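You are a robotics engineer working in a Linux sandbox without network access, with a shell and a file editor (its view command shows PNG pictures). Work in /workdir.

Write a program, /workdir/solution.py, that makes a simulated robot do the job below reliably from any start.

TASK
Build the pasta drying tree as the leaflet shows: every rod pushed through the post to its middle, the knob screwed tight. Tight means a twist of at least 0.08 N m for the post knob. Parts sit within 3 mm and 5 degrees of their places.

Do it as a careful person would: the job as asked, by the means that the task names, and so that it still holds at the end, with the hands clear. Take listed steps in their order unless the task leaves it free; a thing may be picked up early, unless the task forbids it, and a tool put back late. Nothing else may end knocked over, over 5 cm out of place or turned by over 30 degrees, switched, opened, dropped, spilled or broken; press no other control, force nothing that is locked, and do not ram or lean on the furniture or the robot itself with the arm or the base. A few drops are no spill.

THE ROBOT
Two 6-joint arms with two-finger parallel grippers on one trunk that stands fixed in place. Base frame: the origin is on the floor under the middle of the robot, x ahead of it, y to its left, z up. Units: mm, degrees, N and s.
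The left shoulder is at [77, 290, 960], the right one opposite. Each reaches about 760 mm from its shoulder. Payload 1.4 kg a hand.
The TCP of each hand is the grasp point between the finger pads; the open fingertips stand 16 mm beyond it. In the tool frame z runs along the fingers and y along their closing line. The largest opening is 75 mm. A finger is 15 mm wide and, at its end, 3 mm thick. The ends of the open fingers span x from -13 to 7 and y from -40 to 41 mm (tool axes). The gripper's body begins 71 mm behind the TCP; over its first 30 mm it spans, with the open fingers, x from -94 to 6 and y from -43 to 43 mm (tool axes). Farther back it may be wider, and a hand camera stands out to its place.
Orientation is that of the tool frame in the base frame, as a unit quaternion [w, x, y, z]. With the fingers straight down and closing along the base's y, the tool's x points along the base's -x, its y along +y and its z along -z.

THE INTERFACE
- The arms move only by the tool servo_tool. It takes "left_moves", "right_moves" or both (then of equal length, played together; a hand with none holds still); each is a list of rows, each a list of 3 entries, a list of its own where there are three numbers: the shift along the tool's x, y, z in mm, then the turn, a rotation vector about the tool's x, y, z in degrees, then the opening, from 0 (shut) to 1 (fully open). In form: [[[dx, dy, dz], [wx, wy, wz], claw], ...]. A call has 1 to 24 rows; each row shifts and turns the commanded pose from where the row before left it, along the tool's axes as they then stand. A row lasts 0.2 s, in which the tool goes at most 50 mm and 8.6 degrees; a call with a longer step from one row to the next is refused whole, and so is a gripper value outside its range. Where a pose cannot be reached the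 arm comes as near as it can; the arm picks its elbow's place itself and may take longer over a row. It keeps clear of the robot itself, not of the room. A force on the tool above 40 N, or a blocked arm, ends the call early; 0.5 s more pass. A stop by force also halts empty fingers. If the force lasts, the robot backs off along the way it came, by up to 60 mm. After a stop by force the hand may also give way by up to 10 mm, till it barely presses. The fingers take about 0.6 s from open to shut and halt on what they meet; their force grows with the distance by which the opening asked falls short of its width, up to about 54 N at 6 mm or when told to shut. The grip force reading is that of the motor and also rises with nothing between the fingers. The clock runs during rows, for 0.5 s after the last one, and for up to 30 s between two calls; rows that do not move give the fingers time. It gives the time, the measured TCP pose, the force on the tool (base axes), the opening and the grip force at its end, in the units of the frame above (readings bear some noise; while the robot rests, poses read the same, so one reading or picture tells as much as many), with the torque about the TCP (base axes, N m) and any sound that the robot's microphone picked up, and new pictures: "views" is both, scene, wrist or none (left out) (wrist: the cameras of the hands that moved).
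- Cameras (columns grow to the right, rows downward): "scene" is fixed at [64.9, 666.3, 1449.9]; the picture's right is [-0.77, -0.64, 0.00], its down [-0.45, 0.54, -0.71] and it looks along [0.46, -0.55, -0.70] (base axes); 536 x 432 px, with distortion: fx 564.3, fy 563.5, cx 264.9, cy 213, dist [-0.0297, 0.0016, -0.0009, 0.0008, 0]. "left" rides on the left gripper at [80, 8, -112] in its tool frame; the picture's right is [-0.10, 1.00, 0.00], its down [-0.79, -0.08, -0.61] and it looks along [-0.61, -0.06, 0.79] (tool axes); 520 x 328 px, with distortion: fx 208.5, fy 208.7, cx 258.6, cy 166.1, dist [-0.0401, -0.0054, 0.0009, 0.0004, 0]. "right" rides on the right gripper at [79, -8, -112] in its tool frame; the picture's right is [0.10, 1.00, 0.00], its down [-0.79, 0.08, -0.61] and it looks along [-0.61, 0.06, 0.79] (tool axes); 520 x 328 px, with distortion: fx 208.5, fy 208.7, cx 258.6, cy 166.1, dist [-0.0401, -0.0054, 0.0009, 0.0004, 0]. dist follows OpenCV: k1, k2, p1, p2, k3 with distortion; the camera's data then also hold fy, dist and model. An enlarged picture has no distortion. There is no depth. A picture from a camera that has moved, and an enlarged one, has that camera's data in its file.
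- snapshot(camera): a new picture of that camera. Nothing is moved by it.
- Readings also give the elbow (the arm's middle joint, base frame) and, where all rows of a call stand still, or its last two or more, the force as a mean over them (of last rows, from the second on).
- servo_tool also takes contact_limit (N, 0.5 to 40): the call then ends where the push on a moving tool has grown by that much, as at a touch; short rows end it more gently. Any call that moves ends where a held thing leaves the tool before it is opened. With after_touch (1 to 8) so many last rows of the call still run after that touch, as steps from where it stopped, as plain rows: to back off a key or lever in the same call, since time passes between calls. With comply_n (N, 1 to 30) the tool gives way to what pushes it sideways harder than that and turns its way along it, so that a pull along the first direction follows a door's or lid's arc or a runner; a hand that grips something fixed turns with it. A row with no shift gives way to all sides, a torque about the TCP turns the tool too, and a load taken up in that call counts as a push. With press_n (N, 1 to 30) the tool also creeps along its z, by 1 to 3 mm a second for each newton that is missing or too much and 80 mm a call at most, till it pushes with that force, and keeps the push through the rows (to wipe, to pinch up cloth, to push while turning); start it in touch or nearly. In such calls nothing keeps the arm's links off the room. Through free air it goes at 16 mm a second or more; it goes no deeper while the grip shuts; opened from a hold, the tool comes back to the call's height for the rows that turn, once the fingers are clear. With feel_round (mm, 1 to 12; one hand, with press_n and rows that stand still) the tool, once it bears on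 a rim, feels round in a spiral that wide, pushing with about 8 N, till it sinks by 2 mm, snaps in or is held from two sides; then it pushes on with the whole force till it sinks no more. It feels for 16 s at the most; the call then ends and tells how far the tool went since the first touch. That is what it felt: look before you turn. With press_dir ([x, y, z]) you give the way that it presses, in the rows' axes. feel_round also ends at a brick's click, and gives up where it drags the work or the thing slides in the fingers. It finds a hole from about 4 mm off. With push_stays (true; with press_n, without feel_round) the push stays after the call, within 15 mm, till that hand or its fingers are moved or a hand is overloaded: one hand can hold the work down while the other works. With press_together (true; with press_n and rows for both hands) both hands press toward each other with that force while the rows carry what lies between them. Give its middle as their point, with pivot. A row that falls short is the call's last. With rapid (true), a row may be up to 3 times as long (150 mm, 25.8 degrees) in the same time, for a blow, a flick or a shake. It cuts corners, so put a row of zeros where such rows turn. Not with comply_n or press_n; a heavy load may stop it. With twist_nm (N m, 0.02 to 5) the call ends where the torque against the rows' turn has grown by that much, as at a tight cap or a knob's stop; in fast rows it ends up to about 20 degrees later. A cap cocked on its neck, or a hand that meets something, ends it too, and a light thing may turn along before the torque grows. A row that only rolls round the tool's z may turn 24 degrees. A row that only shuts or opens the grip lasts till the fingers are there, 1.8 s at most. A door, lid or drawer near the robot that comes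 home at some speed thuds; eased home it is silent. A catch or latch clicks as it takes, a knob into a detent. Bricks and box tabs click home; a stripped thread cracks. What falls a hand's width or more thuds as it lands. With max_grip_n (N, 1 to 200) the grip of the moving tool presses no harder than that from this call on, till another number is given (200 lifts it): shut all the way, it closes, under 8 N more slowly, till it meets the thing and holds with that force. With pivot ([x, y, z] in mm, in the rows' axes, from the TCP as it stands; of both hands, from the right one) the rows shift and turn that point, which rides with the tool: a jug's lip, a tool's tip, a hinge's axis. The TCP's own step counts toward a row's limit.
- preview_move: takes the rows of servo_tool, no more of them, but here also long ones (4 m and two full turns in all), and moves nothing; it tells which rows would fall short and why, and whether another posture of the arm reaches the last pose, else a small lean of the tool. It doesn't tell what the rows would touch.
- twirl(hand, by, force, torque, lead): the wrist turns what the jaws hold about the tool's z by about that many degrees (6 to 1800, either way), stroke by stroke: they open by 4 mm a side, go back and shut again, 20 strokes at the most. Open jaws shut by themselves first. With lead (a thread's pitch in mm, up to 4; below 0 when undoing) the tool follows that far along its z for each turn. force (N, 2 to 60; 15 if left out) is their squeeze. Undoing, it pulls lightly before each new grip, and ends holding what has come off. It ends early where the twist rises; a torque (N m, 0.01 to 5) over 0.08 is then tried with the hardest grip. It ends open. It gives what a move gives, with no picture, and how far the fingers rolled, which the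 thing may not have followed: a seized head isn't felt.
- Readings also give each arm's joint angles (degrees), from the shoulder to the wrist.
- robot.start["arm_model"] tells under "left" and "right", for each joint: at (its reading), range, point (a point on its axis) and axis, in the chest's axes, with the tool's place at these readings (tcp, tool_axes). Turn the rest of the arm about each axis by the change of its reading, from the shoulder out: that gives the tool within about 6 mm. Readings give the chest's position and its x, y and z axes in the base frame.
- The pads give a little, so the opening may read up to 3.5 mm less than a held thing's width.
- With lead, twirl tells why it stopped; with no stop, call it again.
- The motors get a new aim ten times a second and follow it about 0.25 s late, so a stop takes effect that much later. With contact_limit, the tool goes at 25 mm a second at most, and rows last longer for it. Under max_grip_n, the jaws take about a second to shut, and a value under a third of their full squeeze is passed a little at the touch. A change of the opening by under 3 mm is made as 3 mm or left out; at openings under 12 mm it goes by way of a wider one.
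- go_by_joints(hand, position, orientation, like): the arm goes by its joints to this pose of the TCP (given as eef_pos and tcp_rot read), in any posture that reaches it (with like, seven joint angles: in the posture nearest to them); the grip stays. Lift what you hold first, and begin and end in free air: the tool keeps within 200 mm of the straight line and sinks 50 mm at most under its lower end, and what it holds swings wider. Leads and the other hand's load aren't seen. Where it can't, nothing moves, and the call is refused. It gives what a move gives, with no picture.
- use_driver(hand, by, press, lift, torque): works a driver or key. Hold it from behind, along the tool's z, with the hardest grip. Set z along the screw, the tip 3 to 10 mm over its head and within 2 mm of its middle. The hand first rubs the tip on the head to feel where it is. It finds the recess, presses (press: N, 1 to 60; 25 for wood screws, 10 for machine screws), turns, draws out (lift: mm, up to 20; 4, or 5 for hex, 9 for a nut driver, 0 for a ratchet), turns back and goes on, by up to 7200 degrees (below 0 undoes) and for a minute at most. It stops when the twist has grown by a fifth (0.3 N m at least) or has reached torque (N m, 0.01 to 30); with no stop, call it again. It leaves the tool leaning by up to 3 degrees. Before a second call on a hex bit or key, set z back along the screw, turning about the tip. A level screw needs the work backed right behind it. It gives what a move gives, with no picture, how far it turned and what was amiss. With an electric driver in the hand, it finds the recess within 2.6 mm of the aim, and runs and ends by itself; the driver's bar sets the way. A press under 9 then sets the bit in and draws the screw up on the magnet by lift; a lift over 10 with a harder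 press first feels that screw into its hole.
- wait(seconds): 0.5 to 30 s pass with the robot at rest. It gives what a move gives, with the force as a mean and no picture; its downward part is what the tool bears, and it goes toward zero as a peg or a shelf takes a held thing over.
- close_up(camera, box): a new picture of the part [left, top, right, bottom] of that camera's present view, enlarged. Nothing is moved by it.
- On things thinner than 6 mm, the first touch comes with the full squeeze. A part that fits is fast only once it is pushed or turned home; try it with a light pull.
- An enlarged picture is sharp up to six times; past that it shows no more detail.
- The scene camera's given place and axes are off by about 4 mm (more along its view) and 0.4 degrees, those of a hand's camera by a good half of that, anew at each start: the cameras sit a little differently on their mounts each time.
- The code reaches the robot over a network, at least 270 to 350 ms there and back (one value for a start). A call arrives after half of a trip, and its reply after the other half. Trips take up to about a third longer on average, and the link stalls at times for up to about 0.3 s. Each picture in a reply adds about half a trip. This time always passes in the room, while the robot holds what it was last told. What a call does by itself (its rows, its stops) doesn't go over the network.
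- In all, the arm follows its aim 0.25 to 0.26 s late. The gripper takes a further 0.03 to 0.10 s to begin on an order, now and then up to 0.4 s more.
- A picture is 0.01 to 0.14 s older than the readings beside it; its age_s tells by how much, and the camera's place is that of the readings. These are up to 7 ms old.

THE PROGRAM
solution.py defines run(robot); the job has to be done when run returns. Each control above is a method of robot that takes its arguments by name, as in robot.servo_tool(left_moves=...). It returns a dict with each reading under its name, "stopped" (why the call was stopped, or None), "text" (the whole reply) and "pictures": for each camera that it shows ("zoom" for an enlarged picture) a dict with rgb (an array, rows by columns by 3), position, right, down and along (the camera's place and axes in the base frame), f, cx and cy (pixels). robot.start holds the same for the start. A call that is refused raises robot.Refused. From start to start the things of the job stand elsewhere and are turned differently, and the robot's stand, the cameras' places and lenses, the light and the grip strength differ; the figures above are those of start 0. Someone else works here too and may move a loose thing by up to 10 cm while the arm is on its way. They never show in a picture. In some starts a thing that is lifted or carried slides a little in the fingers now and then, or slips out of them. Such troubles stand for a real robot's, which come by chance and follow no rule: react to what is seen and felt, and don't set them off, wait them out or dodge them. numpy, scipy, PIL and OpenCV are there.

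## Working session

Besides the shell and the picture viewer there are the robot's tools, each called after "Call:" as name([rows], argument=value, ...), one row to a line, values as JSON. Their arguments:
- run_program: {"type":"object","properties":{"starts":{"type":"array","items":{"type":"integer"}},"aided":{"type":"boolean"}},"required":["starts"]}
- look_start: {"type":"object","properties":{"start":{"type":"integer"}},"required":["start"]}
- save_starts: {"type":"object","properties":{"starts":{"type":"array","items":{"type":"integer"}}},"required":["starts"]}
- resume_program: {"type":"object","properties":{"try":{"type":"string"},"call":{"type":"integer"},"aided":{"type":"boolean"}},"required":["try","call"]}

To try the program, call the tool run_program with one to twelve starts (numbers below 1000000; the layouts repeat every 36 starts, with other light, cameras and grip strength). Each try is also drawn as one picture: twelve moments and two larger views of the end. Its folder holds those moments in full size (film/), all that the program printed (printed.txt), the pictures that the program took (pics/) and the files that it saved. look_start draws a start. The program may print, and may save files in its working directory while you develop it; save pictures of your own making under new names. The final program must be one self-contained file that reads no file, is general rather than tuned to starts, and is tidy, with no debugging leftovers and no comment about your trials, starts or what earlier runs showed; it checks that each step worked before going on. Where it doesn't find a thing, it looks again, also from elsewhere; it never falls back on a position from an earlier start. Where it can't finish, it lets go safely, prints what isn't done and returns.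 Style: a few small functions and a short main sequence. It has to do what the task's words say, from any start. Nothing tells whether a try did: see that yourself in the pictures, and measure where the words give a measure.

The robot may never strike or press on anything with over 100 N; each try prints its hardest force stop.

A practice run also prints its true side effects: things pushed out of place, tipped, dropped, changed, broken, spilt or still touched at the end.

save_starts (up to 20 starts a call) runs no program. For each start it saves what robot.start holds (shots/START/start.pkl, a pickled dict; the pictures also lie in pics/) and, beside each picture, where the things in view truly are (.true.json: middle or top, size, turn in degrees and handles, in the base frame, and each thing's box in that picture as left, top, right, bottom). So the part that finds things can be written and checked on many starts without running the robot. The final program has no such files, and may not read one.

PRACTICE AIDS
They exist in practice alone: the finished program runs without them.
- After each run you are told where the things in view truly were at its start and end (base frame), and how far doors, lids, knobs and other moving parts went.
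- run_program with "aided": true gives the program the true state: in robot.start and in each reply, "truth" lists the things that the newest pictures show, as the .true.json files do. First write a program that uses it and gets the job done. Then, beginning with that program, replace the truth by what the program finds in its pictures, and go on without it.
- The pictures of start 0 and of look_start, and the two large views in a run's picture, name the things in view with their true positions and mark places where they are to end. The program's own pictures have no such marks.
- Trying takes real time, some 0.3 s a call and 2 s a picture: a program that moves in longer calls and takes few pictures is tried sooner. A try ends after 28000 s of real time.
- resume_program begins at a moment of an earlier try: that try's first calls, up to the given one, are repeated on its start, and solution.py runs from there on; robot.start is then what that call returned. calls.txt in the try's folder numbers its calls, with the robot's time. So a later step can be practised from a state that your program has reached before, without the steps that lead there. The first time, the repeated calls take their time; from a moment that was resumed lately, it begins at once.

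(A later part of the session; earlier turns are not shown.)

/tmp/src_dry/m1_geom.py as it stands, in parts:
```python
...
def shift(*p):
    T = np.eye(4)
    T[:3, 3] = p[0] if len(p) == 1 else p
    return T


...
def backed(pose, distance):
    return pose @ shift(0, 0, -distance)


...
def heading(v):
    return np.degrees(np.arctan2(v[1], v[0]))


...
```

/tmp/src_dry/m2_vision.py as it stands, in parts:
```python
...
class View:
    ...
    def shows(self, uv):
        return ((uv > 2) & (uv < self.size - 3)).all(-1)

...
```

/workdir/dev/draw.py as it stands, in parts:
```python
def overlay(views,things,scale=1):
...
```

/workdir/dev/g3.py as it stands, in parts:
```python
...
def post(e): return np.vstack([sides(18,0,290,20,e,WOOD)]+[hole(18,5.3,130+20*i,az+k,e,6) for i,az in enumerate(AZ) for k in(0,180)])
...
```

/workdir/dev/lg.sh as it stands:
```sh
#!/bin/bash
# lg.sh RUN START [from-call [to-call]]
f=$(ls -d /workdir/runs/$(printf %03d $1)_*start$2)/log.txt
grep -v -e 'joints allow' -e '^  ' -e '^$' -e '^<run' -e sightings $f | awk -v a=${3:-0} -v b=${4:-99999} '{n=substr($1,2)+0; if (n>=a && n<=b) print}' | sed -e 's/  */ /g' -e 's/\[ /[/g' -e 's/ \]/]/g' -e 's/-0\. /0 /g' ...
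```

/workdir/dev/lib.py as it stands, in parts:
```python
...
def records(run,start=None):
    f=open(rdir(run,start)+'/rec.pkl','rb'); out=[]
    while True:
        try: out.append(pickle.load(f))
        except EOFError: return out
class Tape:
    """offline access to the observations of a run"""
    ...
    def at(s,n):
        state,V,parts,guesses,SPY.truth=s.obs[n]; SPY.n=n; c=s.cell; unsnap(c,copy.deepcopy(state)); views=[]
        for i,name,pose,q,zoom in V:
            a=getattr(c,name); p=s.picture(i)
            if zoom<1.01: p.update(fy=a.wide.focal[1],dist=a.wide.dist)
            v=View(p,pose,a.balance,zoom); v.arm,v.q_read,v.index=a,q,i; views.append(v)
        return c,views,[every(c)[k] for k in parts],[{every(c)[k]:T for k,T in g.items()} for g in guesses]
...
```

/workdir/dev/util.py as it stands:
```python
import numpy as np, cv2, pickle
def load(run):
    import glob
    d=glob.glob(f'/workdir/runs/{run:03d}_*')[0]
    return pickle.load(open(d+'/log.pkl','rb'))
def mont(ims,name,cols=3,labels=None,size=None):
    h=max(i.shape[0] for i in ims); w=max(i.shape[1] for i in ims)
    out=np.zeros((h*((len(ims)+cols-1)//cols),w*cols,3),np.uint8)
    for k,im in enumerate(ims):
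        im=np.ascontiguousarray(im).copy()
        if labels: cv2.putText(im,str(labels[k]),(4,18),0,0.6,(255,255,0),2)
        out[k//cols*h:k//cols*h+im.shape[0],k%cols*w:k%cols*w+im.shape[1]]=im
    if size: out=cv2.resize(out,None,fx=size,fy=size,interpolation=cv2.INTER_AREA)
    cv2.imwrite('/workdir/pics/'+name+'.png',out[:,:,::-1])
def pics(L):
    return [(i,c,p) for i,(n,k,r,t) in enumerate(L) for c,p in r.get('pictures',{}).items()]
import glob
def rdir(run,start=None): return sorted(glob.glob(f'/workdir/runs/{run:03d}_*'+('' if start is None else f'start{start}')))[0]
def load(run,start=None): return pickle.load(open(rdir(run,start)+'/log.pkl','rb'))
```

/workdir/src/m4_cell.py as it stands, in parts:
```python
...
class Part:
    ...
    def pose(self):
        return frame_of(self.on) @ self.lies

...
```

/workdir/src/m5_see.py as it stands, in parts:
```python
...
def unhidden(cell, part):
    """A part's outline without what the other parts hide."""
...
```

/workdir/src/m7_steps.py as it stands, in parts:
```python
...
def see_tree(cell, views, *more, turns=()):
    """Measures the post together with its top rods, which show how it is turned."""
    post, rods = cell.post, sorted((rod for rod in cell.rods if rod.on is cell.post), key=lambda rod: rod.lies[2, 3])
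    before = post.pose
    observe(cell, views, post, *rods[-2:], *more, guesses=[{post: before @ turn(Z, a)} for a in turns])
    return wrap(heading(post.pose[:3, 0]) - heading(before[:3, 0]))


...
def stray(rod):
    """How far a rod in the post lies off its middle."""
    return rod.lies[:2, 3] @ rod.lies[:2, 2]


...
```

```bash
cd /workdir; cat dev/offs2.py dev/kn.py; for s in 12 14 2 0 6; do grep "checkpoint 1[45]" runs/038_start$s/log.txt | cut -c1-40 | tr '\n' ' '; echo; done
```

```text
"""offs2.py RUN STARTS : true rod offsets at each step's start and at each reach_top"""
import sys,pickle,glob,re,numpy as np
run=int(sys.argv[1])
for start in sys.argv[2:]:
    d=glob.glob('/workdir/runs/%03d_*start%s'%(run,start))[0]; print('== start',start)
    marks=[(int(m[1]),m[2][:28]) for l in open(d+'/log.txt') if (m:=re.match(r'\[(\d+)\] (=== STEP.*|reach_top.*|=== DONE|=== FAIL.*|TROUBLE.*)',l))]
    f=open(d+'/rec.pkl','rb'); hist={k:[] for k in range(8)}; shown=None
    while True:
        try: r=pickle.load(f)
        except EOFError: r=('call',10**6,0,0,{})
        if r[0]!='call': continue
        while marks and marks[0][0]<r[1]:
            m=marks.pop(0); cur=' '.join('%5.1f'%np.mean(h[-4:]) for h in hist.values() if h)
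            if cur: print('%5d %-28s'%m,cur)
        if r[1]==10**6: break
        T=r[4].get('truth') or []
        P=[t for t in T if t['name']=='drilled post']
        if not P or P[0]['centre'][2]<890 or P[0]['tilt']>0: continue
        p=P[0]
        for t in T:
            if t['name']=='drying rod':
                d_=np.subtract(t['centre'],p['centre']); y=np.radians(t['yaw']); u=np.array([np.cos(y),np.sin(y)])
                k=(t['centre'][2]-905)/20
                if abs(k-round(k))<.2 and 0<=round(k)<8 and abs(d_[0]*u[1]-d_[1]*u[0])<4 and abs(d_[:2]@u)<45:
                    h=hist[round(k)]; v=d_[:2]@u
                    if h and abs(h[-1]-v)>3: h.clear()
                    h.append(v)
"""kn.py RUN START from to : true knob and post at each call"""
import sys,pickle,glob,numpy as np
run,start,a,b=int(sys.argv[1]),sys.argv[2],int(sys.argv[3]),int(sys.argv[4])
f=open(glob.glob('/workdir/runs/%03d_*start%s'%(run,start))[0]+'/rec.pkl','rb')
while True:
    try: r=pickle.load(f)
    except EOFError: break
    if r[0]!='call' or not a<=r[1]<=b or r[2]!='servo_tool': continue
    T={t['name']:t for t in r[4].get('truth') or []}; h='left' if 'left_moves' in r[3] else 'right'
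    g=lambda n:(np.array(T[n]['centre'],int),int(T[n]['yaw']),T[n]['tilt']) if n in T else ('','','')
    print(r[1],len(r[3][h+'_moves']),'w %.0f'%r[4][h+'_width'],'knob',*g('post knob'),'post',*g('drilled post'),'foot',*g('cross foot')[1:],'tcp',r[4][h+'_eef_pos'],'M',r[4][h+'_moment'][2])
[1261] === checkpoint 14 call 1261 t 201 [1657] === checkpoint 15 call 1657 t 264 
[1159] === checkpoint 14 call 1159 t 202 [1561] === checkpoint 15 call 1561 t 272 
[978] === checkpoint 14 call 978 t 1639. [1433] === checkpoint 15 call 1433 t 233 
[1105] === checkpoint 14 call 1105 t 194 [1487] === checkpoint 15 call 1487 t 257 
[1072] === checkpoint 14 call 1072 t 178 [1455] === checkpoint 15 call 1455 t 239 
```

```bash
cd /workdir; cat dev/offs.py | head -30; python dev/offs.py 38 12 1261 1660 | head -40; python dev/offs.py 38 14 1159 1565 | head -30
```

```text
"""offs.py RUN START [from [to]] : true rod offsets whenever one changes by 2 mm"""
import sys,pickle,glob,numpy as np
run,start=int(sys.argv[1]),sys.argv[2]; a=int(sys.argv[3]) if len(sys.argv)>3 else 0; b=int(sys.argv[4]) if len(sys.argv)>4 else 1e9
f=open(glob.glob('/workdir/runs/%03d_*start%s'%(run,start))[0]+'/rec.pkl','rb'); last={}; lastp=None; calls=[]
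while True:
    try: r=pickle.load(f)
    except EOFError: break
    if r[0]!='call': continue
    T=r[4].get('truth') or []
    P=[t for t in T if t['name']=='drilled post']
    if not P or P[0]['centre'][2]<890 or P[0]['tilt']>0: continue
    p=P[0]; out={}
    for t in T:
        if t['name']=='drying rod':
            d=np.subtract(t['centre'],p['centre']); y=np.radians(t['yaw']); u=np.array([np.cos(y),np.sin(y)])
            k=(t['centre'][2]-905)/20
            if abs(k-round(k))<.2 and 0<=round(k)<8 and abs(d[0]*u[1]-d[1]*u[0])<4: out[round(k)]=round(d[:2]@u)
    ch=[k for k in out if k in last and abs(out[k]-last[k])>=2 and abs(last[k])<40]
    pm=lastp is not None and (np.hypot(*np.subtract(p['centre'],lastp['centre'])[:2])>3 or abs(p['yaw']-lastp['yaw'])>3)
    if (ch or pm) and a<=r[1]<=b: print(r[1],r[2][:5],'post',np.array(p['centre'][:2],int),p['yaw'],' '.join(('%d:%d%s'%(k+1,v,'*' if k in ch else '')) for k,v in sorted({**last,**out}.items())))
    for k in out:
        if k in ch or k not in last or abs(last[k])>=40: last[k]=out[k]
    if pm or lastp is None: lastp=p
1652 servo post [363   0] -46.0 1:0 2:-1 3:1 4:0 5:1 6:0 7:0 8:0
1654 servo post [365   2] -60.0 1:1 2:0 3:2 4:0 5:1 6:1 7:0 8:0
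1273 servo post [357  20] -60.0 1:0 2:1 3:0 4:0 5:0 6:1 7:2* 8:1
1274 servo post [357  20] -60.0 1:0 2:0 3:-1 4:0 5:-1 6:0 7:0* 8:1
1283 servo post [357  20] -60.0 1:0 2:1 3:0 4:0 5:0 6:1 7:2* 8:1
1352 servo post [357  20] -60.0 1:0 2:1 3:1 4:0 5:1* 6:1 7:3 8:1
1412 servo post [357  20] -60.0 1:0 2:1 3:1 4:0 5:1 6:1 7:4* 8:1
1474 servo post [357  20] -60.0 1:0 2:1 3:1 4:0 5:1 6:1 7:6* 8:1
1486 servo post [357  19] -60.0 1:1 2:0 3:0 4:0 5:1 6:1 7:4* 8:1
1502 servo post [357  20] -60.0 1:0 2:1 3:1 4:0 5:1 6:1 7:6* 8:2
1554 servo post [356  19] -66.0 1:0 2:0 3:0 4:0 5:1 6:0 7:5 8:2
1556 servo post [355  18] -75.0 1:0 2:1 3:1 4:0 5:1 6:1 7:6 8:1
1560 servo post [353  21] -88.0 1:0 2:0 3:1 4:0 5:1 6:1 7:6 8:1
```

```bash
cd /workdir; python dev/offs.py 38 12 1650 1900 | head; bash dev/lg.sh 38 12 1640 1900 | grep -v -e " obs " -e "post true" | cut -c1-130 | head -60; python dev/kn.py 38 12 1646 1660 | cut -c1-170
```

```text
1652 servo post [363   0] -46.0 1:0 2:-1 3:1 4:0 5:1 6:0 7:0 8:0
1654 servo post [365   2] -60.0 1:1 2:0 3:2 4:0 5:1 6:1 7:0 8:0
1678 servo post [364   2] -79.0 1:0 2:-1 3:1 4:0 5:1 6:1 7:-1 8:0
1692 servo post [364   2] -78.0 1:0 2:0 3:-8* 4:0 5:1 6:1 7:-1 8:0
1712 servo post [365   1] -78.0 1:1 2:-1 3:-10* 4:0 5:1 6:1 7:0 8:0
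1738 servo post [364   2] -78.0 1:0 2:0 3:-4* 4:0 5:1 6:1 7:-2 8:0
1739 servo post [364   2] -78.0 1:0 2:0 3:-1* 4:0 5:1 6:1 7:-2 8:0
[1640] fingers left 47 47.5
[1642] knob 1 1.06 error [-0.4 0.2 -1.2] tree turned 0.1
[1646] knob 0 0.82 error [-0.2 0.3 -0.8] tree turned -0.5
[1647] fingers left 0 32.5
[1653] dragged 0
[1655] dragged 5
[1656] fingers left 54 54.5
[1657] === checkpoint 15 call 1657 t 2641.1 real 2244 cpu 293
[1657] === STEP 15 check the rods again
[1667] rod at 150 stray 0.3 +- 0.22 true 0.9
[1667] rod at 170 stray -11.0 +- 0.24 true -1.0
[1667] rod at 210 stray -0.7 +- 0.11 true -0.0
[1667] rod at 270 stray 0.6 +- 0.20 true 1.0
[1667] rod at 250 stray 2.6 +- 0.21 true 1.0
[1667] rod at 130 stray -0.6 +- 0.18 true -0.8
[1667] rod at 230 stray -0.5 +- 0.13 true -0.8
[1667] rod at 190 stray -0.1 +- 0.18 true -0.0
[1667] reach_top right 85 -20 16.1
[1677] fingers right 0 35.2
[1679] fingers right 50 50.2
[1681] trim 170 -11.0 right 10.5 [484.9 -73.7 946 36.2 157.4 78.1]
[1691] fingers right 0 9.5
[1695] moved [-0.1 0.4 9.8]
[1696] fingers right 28 27.5
[1697] trim 250 1.7 left 7.7 [242.6 26.8 1026 -15.7 -158.2 73.8]
[1709] fingers left 0 9.2
[1713] moved [-0.3 -0.3 1.1]
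[1714] fingers left 28 28.2
[1726] rod at 150 stray 0.7 +- 0.18 true 0.2
[1726] rod at 170 stray 9.6 +- 0.25 true 9.4
[1726] rod at 210 stray -1.0 +- 0.10 true -1.4
[1726] rod at 270 stray 0.1 +- 0.15 true 0.2
[1726] rod at 250 stray 1.8 +- 0.12 true 2.0
[1726] rod at 130 stray -0.1 +- 0.15 true 0.2
[1726] rod at 230 stray -0.6 +- 0.10 true -0.8
[1726] rod at 190 stray 0.0 +- 0.10 true -0.0
[1726] trim 170 9.6 right 5.0 [464.8 -62.5 946 -24 -146.6 -77.1]
[1737] fingers right 0 9.0
[1741] moved [-0.2 -0.3 -10]
[1742] fingers right 28 28.0
[1754] rod at 150 stray 0.6 +- 0.13 true 0.2
[1754] rod at 170 stray 2.2 +- 0.11 true 2.2
[1754] rod at 210 stray -1.1 +- 0.13 true -1.4
[1754] rod at 270 stray 0.1 +- 0.14 true 0.2
[1754] rod at 250 stray 2.0 +- 0.11 true 2.0
[1754] rod at 130 stray -0.5 +- 0.17 true 0.2
[1754] rod at 230 stray -0.6 +- 0.10 true -0.8
[1754] rod at 190 stray 0.0 +- 0.11 true -0.0
[1754] === checkpoint 16 call 1754 t 2833.4 real 2347 cpu 319
[1754] === DONE
1647 3 w 32 knob [ 365   -1 1085] -93 0 post [365  -1 916] -34 0 foot 58 0 tcp [357.6, -12.3, 1100.9] M 0.0
1648 4 w 32 knob [ 364   -1 1085] -108 0 post [364  -1 916] -34 0 foot 58 0 tcp [358.1, -9.8, 1103.5] M 0.11
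1650 4 w 32 knob [ 364    0 1085] -122 0 post [364   0 916] -34 0 foot 57 0 tcp [358.0, -7.6, 1104.6] M 0.15
1652 4 w 32 knob [ 364    0 1085] -137 0 post [363   0 916] -46 0 foot 46 0 tcp [358.7, -6.7, 1104.4] M 0.16
1654 4 w 32 knob [ 366    2 1085] -151 0 post [365   2 916] -60 0 foot 32 0 tcp [361.0, -3.4, 1102.4] M 0.31
1656 3 w 54 knob [ 365    2 1085] -151 0 post [365   2 916] -60 0 foot 32 0 tcp [361.8, -4.4, 1103.5] M 0.01
1657 6 w 54 knob [ 365    2 1085] -151 0 post [365   2 916] -60 0 foot 32 0 tcp [347.0, 35.0, 1141.1] M 0.01
1658 21 w 54 knob [ 365    2 1085] -151 0 post [365   2 916] -60 0 foot 32 0 tcp [237.2, 32.9, 1036.2] M -0.04
```

```bash
cd /workdir; python dev/kn.py 38 14 1395 1430 | cut -c1-170;  bash dev/lg.sh 38 14 1395 1430 | grep -v -e " obs " -e "post true" | cut -c1-130; python dev/offs2.py 38 0 2 5 6 8 9 13 | grep -A3 -e "== start" -e "STEP 14" | grep -v -e "STEP [0-9] " -e '^--' | cut -c1-90
```

```text
1395 3 w 47 knob [ 357   20 1088] 135 0 post [357  20 916] -60 0 foot 31 0 tcp [352.4, 24.0, 1094.4] M -0.03
1399 14 w 47 knob [ 357   20 1088] 135 0 post [357  20 916] -60 0 foot 31 0 tcp [354.0, 18.7, 1098.6] M -0.05
1402 3 w 33 knob [ 357   20 1088] 135 0 post [357  20 916] -60 0 foot 31 0 tcp [353.7, 19.0, 1098.9] M -0.01
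1403 14 w 33 knob [ 357   20 1087] 60 0 post [357  20 916] -60 0 foot 31 0 tcp [354.5, 23.4, 1096.3] M 0.05
1404 3 w 47 knob [ 357   20 1087] 60 0 post [357  20 916] -60 0 foot 31 0 tcp [354.7, 23.3, 1096.4] M 0.05
1408 14 w 47 knob [ 357   20 1087] 60 0 post [357  20 916] -60 0 foot 31 0 tcp [353.0, 17.8, 1098.9] M -0.03
1411 3 w 32 knob [ 356   20 1087] 60 0 post [357  20 916] -60 0 foot 31 0 tcp [352.7, 18.3, 1099.4] M 0.01
1412 14 w 32 knob [ 357   20 1087] -15 0 post [357  20 916] -60 0 foot 31 0 tcp [354.0, 23.4, 1096.5] M 0.06
1413 3 w 48 knob [ 357   20 1087] -15 0 post [357  20 916] -60 0 foot 31 0 tcp [354.6, 22.6, 1096.6] M 0.02
1417 14 w 48 knob [ 357   20 1087] -15 0 post [357  20 916] -60 0 foot 31 0 tcp [353.7, 17.6, 1097.7] M -0.02
1420 3 w 32 knob [ 357   20 1087] -15 0 post [357  20 916] -60 0 foot 31 0 tcp [353.5, 17.9, 1098.0] M -0.02
1421 14 w 32 knob [ 357   21 1087] -90 0 post [357  20 916] -60 0 foot 31 0 tcp [353.1, 23.7, 1095.3] M 0.04
1422 3 w 48 knob [ 357   20 1087] -90 0 post [357  20 916] -60 0 foot 31 0 tcp [353.2, 23.5, 1095.6] M -0.02
1426 14 w 48 knob [ 357   20 1087] -90 0 post [357  20 916] -60 0 foot 31 0 tcp [353.1, 17.2, 1098.3] M -0.05
1429 3 w 32 knob [ 356   20 1087] -90 0 post [357  20 916] -60 0 foot 31 0 tcp [353.0, 17.3, 1098.2] M -0.01
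1430 14 w 32 knob [ 357   20 1087] -164 0 post [357  20 916] -60 0 foot 31 0 tcp [353.1, 23.5, 1095.3] M 0.05
[1395] fingers right 47 46.7
[1397] knob 1 3.16 error [1.6 -0.4 1.1] tree turned 0.3
[1401] knob 0 3.03 error [-0.9 -0.8 -0.5] tree turned -0.2
[1402] fingers right 0 32.7
[1404] fingers right 47 46.7
[1406] knob 1 2.92 error [-1.1 0.4 -1.2] tree turned 0.1
[1410] knob 0 2.67 error [0.3 -0.2 -1] tree turned -0.2
[1411] fingers right 0 32.4
[1413] fingers right 47 47.5
[1415] knob 1 2.65 error [-0.6 0.3 -1.6] tree turned 0.3
[1419] knob 0 2.44 error [-0.4 -0.3 -0.2] tree turned -0.2
[1420] fingers right 0 32.4
[1422] fingers right 47 47.5
[1424] knob 1 2.45 error [0.2 -0.1 -0.7] tree turned 0.3
[1428] knob 0 2.21 error [0.1 -0.2 -0.6] tree turned -0.2
[1429] fingers right 0 32.4
== start 0
 1105 === STEP 14 screw the knob t   1.3   1.3  -1.3   0.9  -1.0   1.0   0.0   0.0
 1139 reach_top left 0 -75 12.5      1.2   1.2  -0.9   0.9  -0.7   1.2  -0.0   0.4
 1487 === STEP 15 check the rods a   1.5   1.4   0.1   1.0   0.0   3.3   0.1   1.6
 1525 === DONE                       2.2   1.4   0.0   1.0   0.0   2.2   0.3   2.2
== start 2
  273 reach_top left -50 -18 32.5   -1.0
  978 === STEP 14 screw the knob t  -1.4  -0.8  -1.0   0.0   1.0  -1.0  -1.4  -1.4
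 1017 reach_top left -5 -75 12.1    -1.4  -1.1  -1.0  -0.5   0.5  -0.5  -1.1  -1.2
 1433 === STEP 15 check the rods a  -1.6  -0.9  -0.9   0.4   0.3   0.7  -1.0  -3.0
 1468 === DONE                      -0.9  -0.9  -0.9   0.0   0.7   0.8  -1.0  -3.0
== start 5
  299 reach_top left -55 -18 32.5    1.0
 1091 === STEP 14 screw the knob t   0.9   1.4  -1.9   0.0   0.0   0.0   0.0  -0.8
 1139 reach_top left -5 -75 17.2     0.9   0.8  -1.7  -1.0   0.0   0.0   0.8  -0.8
 1488 === STEP 15 check the rods a   0.0   1.3  -1.8   1.6  -0.7   3.2   1.0  -3.0
 1537 === DONE                       0.0   1.3  -1.9   1.9  -0.7  -0.7   1.0  -1.0
== start 6
  284 reach_top left -55 -6 32.5     0.0
 1072 === STEP 14 screw the knob t   0.0  -0.6   1.0   0.0   1.0   0.0   0.0   0.0
 1108 reach_top right 80 -75 12.4   -0.3  -1.0   0.5   0.1   0.6  -1.1  -1.4   0.0
 1455 === STEP 15 check the rods a  -0.5  -1.3   1.3  -0.5   4.6  -1.2  -1.0   1.0
 1493 === DONE                      -0.9  -1.3   1.3  -0.9   0.7  -1.4  -1.0   1.0
== start 8
  973 === STEP 14 screw the knob t   0.0   0.0   0.9   0.9   0.0   0.0  -2.0   0.0
  975 TROUBLE no free way for the    0.0   0.0   0.9   0.9   0.0   0.0  -2.0   0.0
  980 TROUBLE no free way for the    0.0   0.0   0.9   0.9   0.0   0.0  -2.0   0.0
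  982 TROUBLE no free way for the    0.0   0.0   0.9   0.9   0.0   0.0  -2.0   0.0
== start 9
  400 reach_top left -40 -24 32.5   -0.8   0.0
  980 === STEP 14 screw the knob t   0.0   0.0  -1.0   0.0   0.0   0.0   0.0  -1.4
 1021 reach_top left -5 -75 12.2     0.0  -0.2  -1.0   0.0   1.0  -0.2   0.6  -0.6
 1349 === STEP 15 check the rods a   0.0   0.0  -0.9   0.5   0.7   0.7   0.5  -1.0
 1359 === DONE                       0.0   0.0  -0.9   0.0   0.6   0.0   0.0  -1.1
== start 13
  993 === STEP 14 screw the knob t   1.4   0.0   0.0  -1.2   1.1   0.0   0.6   0.0
 1030 reach_top left -5 -75 14.0     1.1  -0.4   0.6  -1.7   0.6  -0.5   0.7  -1.5
 1422 === STEP 15 check the rods a   1.0  -1.1   1.0  -1.5   2.0  -0.9  -1.0  -1.6
 1432 === DONE                       0.6  -1.4   1.0  -2.0   1.7  -1.4  -1.0  -2.2
```

```bash
cd /workdir; cat dev/draw.py | head -30; bash dev/lg.sh 38 12 1667 1667 | grep " obs " | cut -c1-250 | head -4; cat > /tmp/a.py <<'E'
exec(open('/workdir/dev/lib.py').read())
t=Tape(38,12)
c,views,parts,guesses=t.at(1667)
rod=[r for r in c.rods if abs(r.lies[2,3]-170)<2][0]
rod.lies=backed(rod.lies,stray(rod))
ims=overlay(views,[(c.post.pose,unhidden(c,c.post)),(rod.pose,unhidden(c,rod))],1)
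mont(ims,'a',3,['']*6,1.0)
E
python /tmp/a.py
```

```text
def overlay(views,things,scale=1):
    out=[]
    for v in views:
        im=np.uint8(np.clip(v.layers[...,:3]*(150/np.percentile(v.layers[...,:3],85))-3,0,255)); im=cv2.resize(im,None,fx=scale,fy=scale,interpolation=cv2.INTER_CUBIC)
        for pose,shape,*o in things:
            if o and v not in o: continue
            E=seen_at(inv(v.pose)@pose,shape); E=E[E[:,7]>0]
            if not len(E): continue
            e,n,w,sh=find_edges(v,E,2); uv=v.pixel(E[:,:3]); good=(w>.2)&(np.abs(((uv-e)*n).sum(1))<1.2)
            for p,g,s,ok in zip(uv,good,sh,v.shows(uv)):
                if ok: cv2.circle(im,tuple(int(round(((q+.5)*scale-.5)*8)) for q in p),8,(0,255,0) if g else (255,0,0) if s else (255,255,0),-1,cv2.LINE_AA,3)
        out.append(im)
    return out
def campose(p): return frame(p['position'],np.array(p['right']),np.array(p['along']))
[1667] obs left [2.3 -0.2 -1.2 0 0.7 0.3] right [-0.6 0.3 1.8 0.1 -0.3 -0.1] post [-0.8 -3.1 0 0 0 0.4] rod [-0.2 0.1 5.5 0.1 0.6 0] rod [0.1 0.2 0.3 -0.4 -0.4 0] 65/141 160/185 90/141 78/85 140/172 199/241 [239]
[1667] obs left [0 0 0 0 0 0] right [0 0 0 0 0 0] post [-2.9 -3.1 0 0 0 -1.2] rod [0.8 0.2 0 -0.1 0.4 0] 105/138 112/169 63/83 34/54 [105, 77, 85, 98, 91, 91, 75]
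[1667] obs left [0 0.1 0 0 0 0] right [0.1 0.2 0.1 0 0 0] post [0 0.2 0 0 0 0] rod [1.2 -2.3 -10.2 -0.4 -0.5 0] 100/138 128/174 61/83 137/193 [105, 90, 112, 89, 102, 108, 94, 115, 101, 115, 123, 111, 117, 109, 103, 103]
[1667] obs left [0 0 0 0 0 0] right [0.1 0 0 0 0 0] post [0 0 0 0 0 1.6] rod [-0.4 -0.9 -0.2 0.1 -0.1 0] 101/136 156/162 59/83 186/254 [155, 111, 136, 134, 157, 128, 115]
```

View /workdir/pics/a.png

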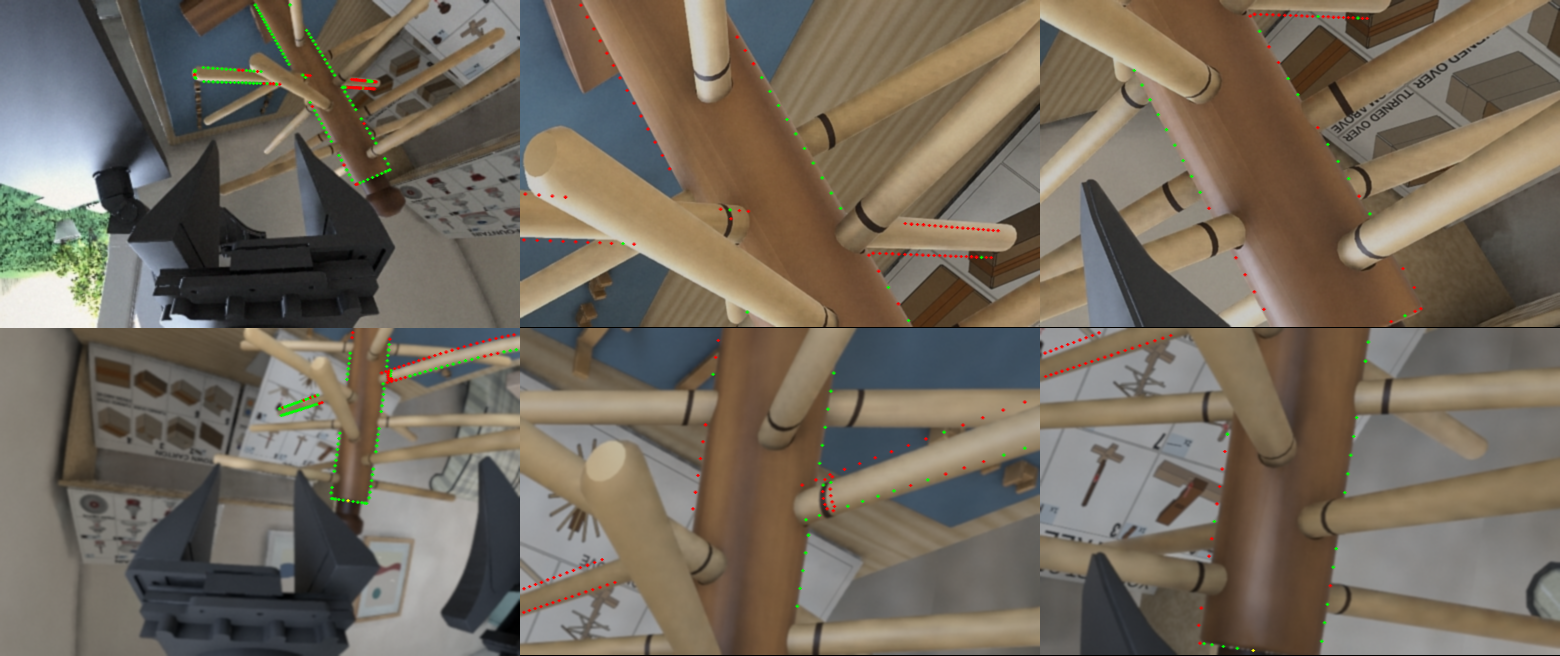

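```bash
cd /workdir; cat > dev/meas.py <<'E'
# meas.py RUN STARTS: re-measure the rods on recorded pictures
exec(open('/workdir/dev/lib.py').read())
import re,time
def log(*a): pass
def show(*a,**k): pass
LAST=[]
def noted(views,fit,start,scores): LAST[:]=[fit,scores]
observe=_observe
def old(cell,views):
    see_tree(cell, views); D=[]
    for rod in cell.rods:
        D.append(observe(cell, views, cell.post, rod, guesses=[{rod: rod.lies @ shift(0, 0, d)} for d in (-24, -16, -8, 8, 16, 24)])[2])
    return D
def new(cell,views):
    observe(cell,views,cell.post,*cell.rods); D=[]; print('   whole',LAST[0].count,LAST[0].shows.sum(),len(LAST[1]),end=' ')
    for rod in cell.rods:
        D.append(observe(cell, views, cell.post, rod, guesses=[{rod: rod.lies @ shift(0, 0, d)} for d in (-16, -8, 8, 16)])[2])
    return D
run=int(sys.argv[1])
for s in sys.argv[2:]:
    t=Tape(run,s); L=open(t.dir+'/log.txt').read()
    ns=sorted({int(m) for m in re.findall(r'\[(\d+)\]\s+rod at',L)})
    R=[r for r in records(run,s) if r[0]=='observe']
    for n in ns:
        t.obs[n]=[r[2:] for r in R if r[1]==n][0]
        got=re.findall(r'\[%d\]\s+rod at \d+ stray (\S+) \+- (\S+) true (\S+)'%n,L)
        got=np.array(got,float)
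        c,views,_,_=t.at(n); t0=time.time()
        eyes=[heading(v.pose[:3,3]-c.post.pose[:3,3]) for v in views[::3]]
        try: D=new(c,views)
        except Missing as e: print(s,n,e); continue
        S=np.array([stray(r) for r in c.rods])
        print(s,n,'eyes',np.round(eyes),'old-true',got[:,0]-got[:,2],'new-true',S-got[:,2],'maxdoubt %.2f'%max(D),'%.0fs'%(time.time()-t0),flush=True)
E
(python dev/meas.py 38 12 0 2 6 > /tmp/m1.txt 2>&1 &) ; python dev/meas.py 38 5 14 13 9 8 > /tmp/m2.txt 2>&1; sleep 20; cat /tmp/m1.txt /tmp/m2.txt | sed -e 's/  */ /g' -e 's/-0\. /0 /g' | cut -c1-200
```

```text
 whole 2196 2618 25 12 1234 eyes [ 136. -137.] old-true [-0.7 -0.5 -0.6 0.3 -0.5 0.5 -0.6 -0.3] new-true [-0.6 -0.6 -0.8 0.3 -0.3 0.5 -0.7 0 ] maxdoubt 0.25 17s
 whole 2199 2587 1 12 1261 eyes [ 138. -135.] old-true [-0.6 0.2 -0.5 0.3 -0.3 0.2 -1. -0.3] new-true [-0.5 0 -0.7 0.3 -0.4 0.3 -0.8 -0.2] maxdoubt 0.13 4s
 whole 2455 2961 1 12 1667 eyes [ 137. -137.] old-true [ -0.6 -10. -0.7 -0.4 1.6 0.2 0.3 -0.1] new-true [-0.4 0.2 -0.7 -0.9 0. 0.3 0.5 0.1] maxdoubt 0.16 4s
 whole 2168 2623 2 12 1726 eyes [ 132. -142.] old-true [ 0.5 0.2 0.4 -0.1 -0.2 -0.3 0.2 0. ] new-true [ 0.5 0.6 0.3 -0.1 -0.2 -0.5 0.2 0.1] maxdoubt 0.18 6s
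 whole 2322 2735 1 12 1754 eyes [ 134. -131.] old-true [ 0.4 0. 0.3 -0.1 0. -0.7 0.2 0. ] new-true [ 0.4 0 0.3 -0.2 -0.1 -0.7 0.2 0.1] maxdoubt 0.15 5s
 whole 2338 2652 1 0 1019 eyes [ 131. -136.] old-true [-0.2 -1. 0.2 0. -0.7 -0.1 -0.8 0.3] new-true [-0.2 -1. 0.1 0. -0.7 -0.1 -0.8 0.3] maxdoubt 0.16 5s
 whole 2387 2704 1 0 1076 eyes [ 135. -138.] old-true [-0.3 -1. -0.1 -0.4 -0.7 0.4 -0.7 0.2] new-true [-0.3 -1. -0.1 -0.4 -0.7 0.5 -0.8 0.2] maxdoubt 0.27 6s
 whole 2467 2830 1 0 1105 eyes [ 133. -133.] old-true [ 0. -1. 0.2 -0.3 -0.6 0.5 -0.7 0.2] new-true [ 0. -1. 0.1 -0.2 -0.7 0.6 -0.8 0.2] maxdoubt 0.16 4s
 whole 2434 2798 1 0 1497 eyes [ 134. -132.] old-true [1. 0.5 0. 0.6 0.8 0.2 0.5 0.1] new-true [1. 0.5 0.1 0.6 0.7 0.2 0.5 0.1] maxdoubt 0.13 4s
 whole 2213 2489 1 0 1525 eyes [ 139. -138.] old-true [ 1. 0.5 0.1 0.8 0.9 0.2 0.5 -0.1] new-true [ 1. 0.4 0.1 0.9 0.9 0.2 0.5 0 ] maxdoubt 0.15 4s
 whole 2252 2675 1 2 978 eyes [ 136. -135.] old-true [ 0.1 0.2 0.5 -0.3 -0.3 -0.2 -0.3 0.7] new-true [ 0.2 0.3 0.4 -0.3 -0.3 -0.3 -0.3 0.6] maxdoubt 0.15 4s
 whole 2613 2903 4 2 1443 eyes [ 131. -136.] old-true [ 0.1 0.5 0.2 -0.3 0.2 0.4 0.4 -0.2] new-true [ 0.1 0.5 0.2 -0.3 0.2 0.5 0.4 -0.2] maxdoubt 0.24 7s
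 whole 2460 2816 1 2 1468 eyes [ 136. -130.] old-true [ 0. 0.5 0.2 -0.6 0.1 0.3 0.3 -0.3] new-true [ 0.1 0.4 0.2 -0.7 0.1 0.3 0.3 -0.3] maxdoubt 0.15 5s
 whole 2241 2622 1 6 1013 eyes [ 137. -135.] old-true [ 0.3 0.4 0.2 0.2 0.1 0.1 -0.1 0.6] new-true [ 0.6 0.3 0.1 0.1 -0.1 0.1 -0.1 0.7] maxdoubt 0.14 4s
 whole 2347 2727 1 6 1043 eyes [ 135. -138.] old-true [0.7 0.1 0.1 0.4 0.7 0.1 0.2 0.7] new-true [0.8 0. 0.1 0.1 0.6 0.1 0.1 0.7] maxdoubt 0.25 4s
 whole 2522 2894 1 6 1072 eyes [ 140. -134.] old-true [0.2 0. 0.1 0.1 0.9 0.1 0. 0.9] new-true [ 0.2 0. 0.1 0.1 0.9 0.1 0 0.8] maxdoubt 0.14 4s
 whole 2299 2698 1 6 1465 eyes [ 139. -145.] old-true [-1. 0.2 0. 0.8 -0.1 -0.8 -1. -0.5] new-true [-0.9 0.1 0. 0.8 -0.3 -0.8 -1. -0.6] maxdoubt 0.14 5s
 whole 2425 2784 1 6 1493 eyes [ 134. -138.] old-true [-1. 0.3 0.1 0.1 -0.1 -0.7 -0.9 -0.5] new-true [-0.7 0.4 0.1 0.1 -0.2 -1. -1. -0.6] maxdoubt 0.20 6s
 whole 2543 2877 1 5 962 eyes [ 131. -135.] old-true [ 0.2 0. 0.4 -0.1 0.5 0. -0.3 0.2] new-true [ 0.4 0. 0.3 -0.1 0.5 0 -0.2 0.2] maxdoubt 0.15 5s
 whole 2322 2690 1 5 989 eyes [ 138. -137.] old-true [ 0.5 -0.3 0.7 -0.2 0.6 0. 0.3 0.4] new-true [ 0.6 -0.3 0.6 -0.1 0.6 0. 0.1 0.4] maxdoubt 0.25 8s
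 whole 2362 2712 1 5 1035 eyes [ 140. -136.] old-true [ 0.5 0.4 0.4 -0.3 -0.3 0. 0.6 0.1] new-true [ 0.6 0.5 0.5 -0.2 -0.3 0 0.6 0.2] maxdoubt 0.21 4s
 whole 2111 2399 1 5 1061 eyes [ 135. -131.] old-true [ 0.6 0.4 0.4 -0.2 -0.2 0. 0.6 0.1] new-true [ 0.5 0.5 0.3 -0.2 -0.2 -0.1 0.7 0.2] maxdoubt 0.16 5s
 whole 2493 2789 2 5 1091 eyes [ 130. -139.] old-true [ 0.2 -0.4 0.7 -0.2 -0.2 0.3 0.4 0.1] new-true [ 0.4 -0.2 0.4 -0.2 -0.2 0.1 0.6 0.2] maxdoubt 0.14 5s
 whole 2556 2954 10 5 1498 eyes [ 134. -133.] old-true [-0.3 0.1 -0.2 -0.5 0. -0.7 0.6 0.6] new-true [-0.2 0.2 -0.2 -0.5 0.1 -0.8 0.6 0.6] maxdoubt 0.24 8s
 whole 2651 3017 25 5 1537 eyes [ 130. -135.] old-true [-0.4 0. -0.3 0.8 -0.1 -0.8 0.5 0.1] new-true [-0.3 0. -0.3 0.8 0. -0.8 0.5 0.1] maxdoubt 0.33 17s
 whole 2150 2495 1 14 1128 eyes [ 132. -138.] old-true [ 0. -0.3 0.7 0.6 0.1 -0.3 -0.2 0.6] new-true [ 0.1 -0.2 0.5 0.5 0 -0.3 -0.2 0.6] maxdoubt 0.15 5s
 whole 2412 2712 1 14 1159 eyes [ 137. -139.] old-true [ 0.2 -0.3 0.8 0.6 0. 0.2 -0.3 -0.2] new-true [ 0.1 -0.3 0.6 0.5 0 0.2 -0.4 -0.2] maxdoubt 0.15 4s
 whole 2405 2765 2 14 1573 eyes [ 133. -140.] old-true [ 0.2 -0.4 0.2 -0.2 -0.4 -1.2 0 0. ] new-true [ 0.2 -0.8 0.2 -0.2 -0.4 -0.6 -0.1 -0.2] maxdoubt 0.45 5s
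 whole 2443 2772 1 14 1602 eyes [ 132. -137.] old-true [ 0.1 -0.8 0.2 -0.1 -0.4 -1.2 0 0. ] new-true [ 0.1 -0.8 0.2 -0.2 -0.4 -0.8 -0.1 -0.2] maxdoubt 0.44 6s
 whole 2205 2541 1 13 965 eyes [ 138. -135.] old-true [-0.5 0.6 0.1 0.3 0.5 0.3 -0.1 0.3] new-true [-0.5 0.5 0.2 0.3 0.5 0.4 -0.1 0.4] maxdoubt 0.19 6s
 whole 2341 2650 1 13 993 eyes [ 130. -133.] old-true [-0.8 0.6 0.2 0.4 0.5 0.4 0. 0.5] new-true [-0.7 0.5 0.2 0.4 0.5 0.4 0 0.6] maxdoubt 0.14 4s
 whole 2343 2654 1 13 1432 eyes [ 136. -137.] old-true [ 0.5 -0.8 0. 0. -0.4 -0.5 -0.3 -0.6] new-true [-0.2 -0.8 0.1 0.1 -0.5 -0.5 -0.6 -0.7] maxdoubt 0.19 5s
 whole 2155 2461 1 9 980 eyes [ 138. -139.] old-true [-0.3 0. 0.2 -0.6 0.1 0. 0.2 -0.2] new-true [-0.5 0.1 0. -0.6 0 0.1 0.3 0. ] maxdoubt 0.15 4s
 whole 2605 3011 1 9 1359 eyes [ 136. -130.] old-true [ 0.2 0.2 0. 0. -0.6 -0.7 0. -0.4] new-true [ 0.1 0.3 0. -0.5 -0.6 -0.7 0. -0.4] maxdoubt 0.18 4s
 whole 2584 2997 25 8 973 eyes [ 136. -138.] old-true [ 0.1 -0.2 -0.2 0. -0.6 0.3 0. 0.3] new-true [ 0.1 -0.3 -0.1 -0.1 -0.6 0.3 -0.1 0.3] maxdoubt 0.19 12s
 whole 2087 2551 1 8 1389 eyes [ 136. -132.] old-true [ 0.6 0. 1.4 -0.1 0.5 0.7 -0.5 0.3] new-true [ 0.5 0 0.8 -0.2 0.4 -8.5 -0.5 -16.3] maxdoubt 1.51 3s
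 whole 2308 2656 1 8 1419 eyes [ 132. -133.] old-true [ 0.5 0.3 1.1 -0.4 0.1 0.2 -0.5 0.2] new-true [ 0.5 0.1 0.9 -0.2 0.2 0.1 -0.6 0.1] maxdoubt 0.19 3s
```

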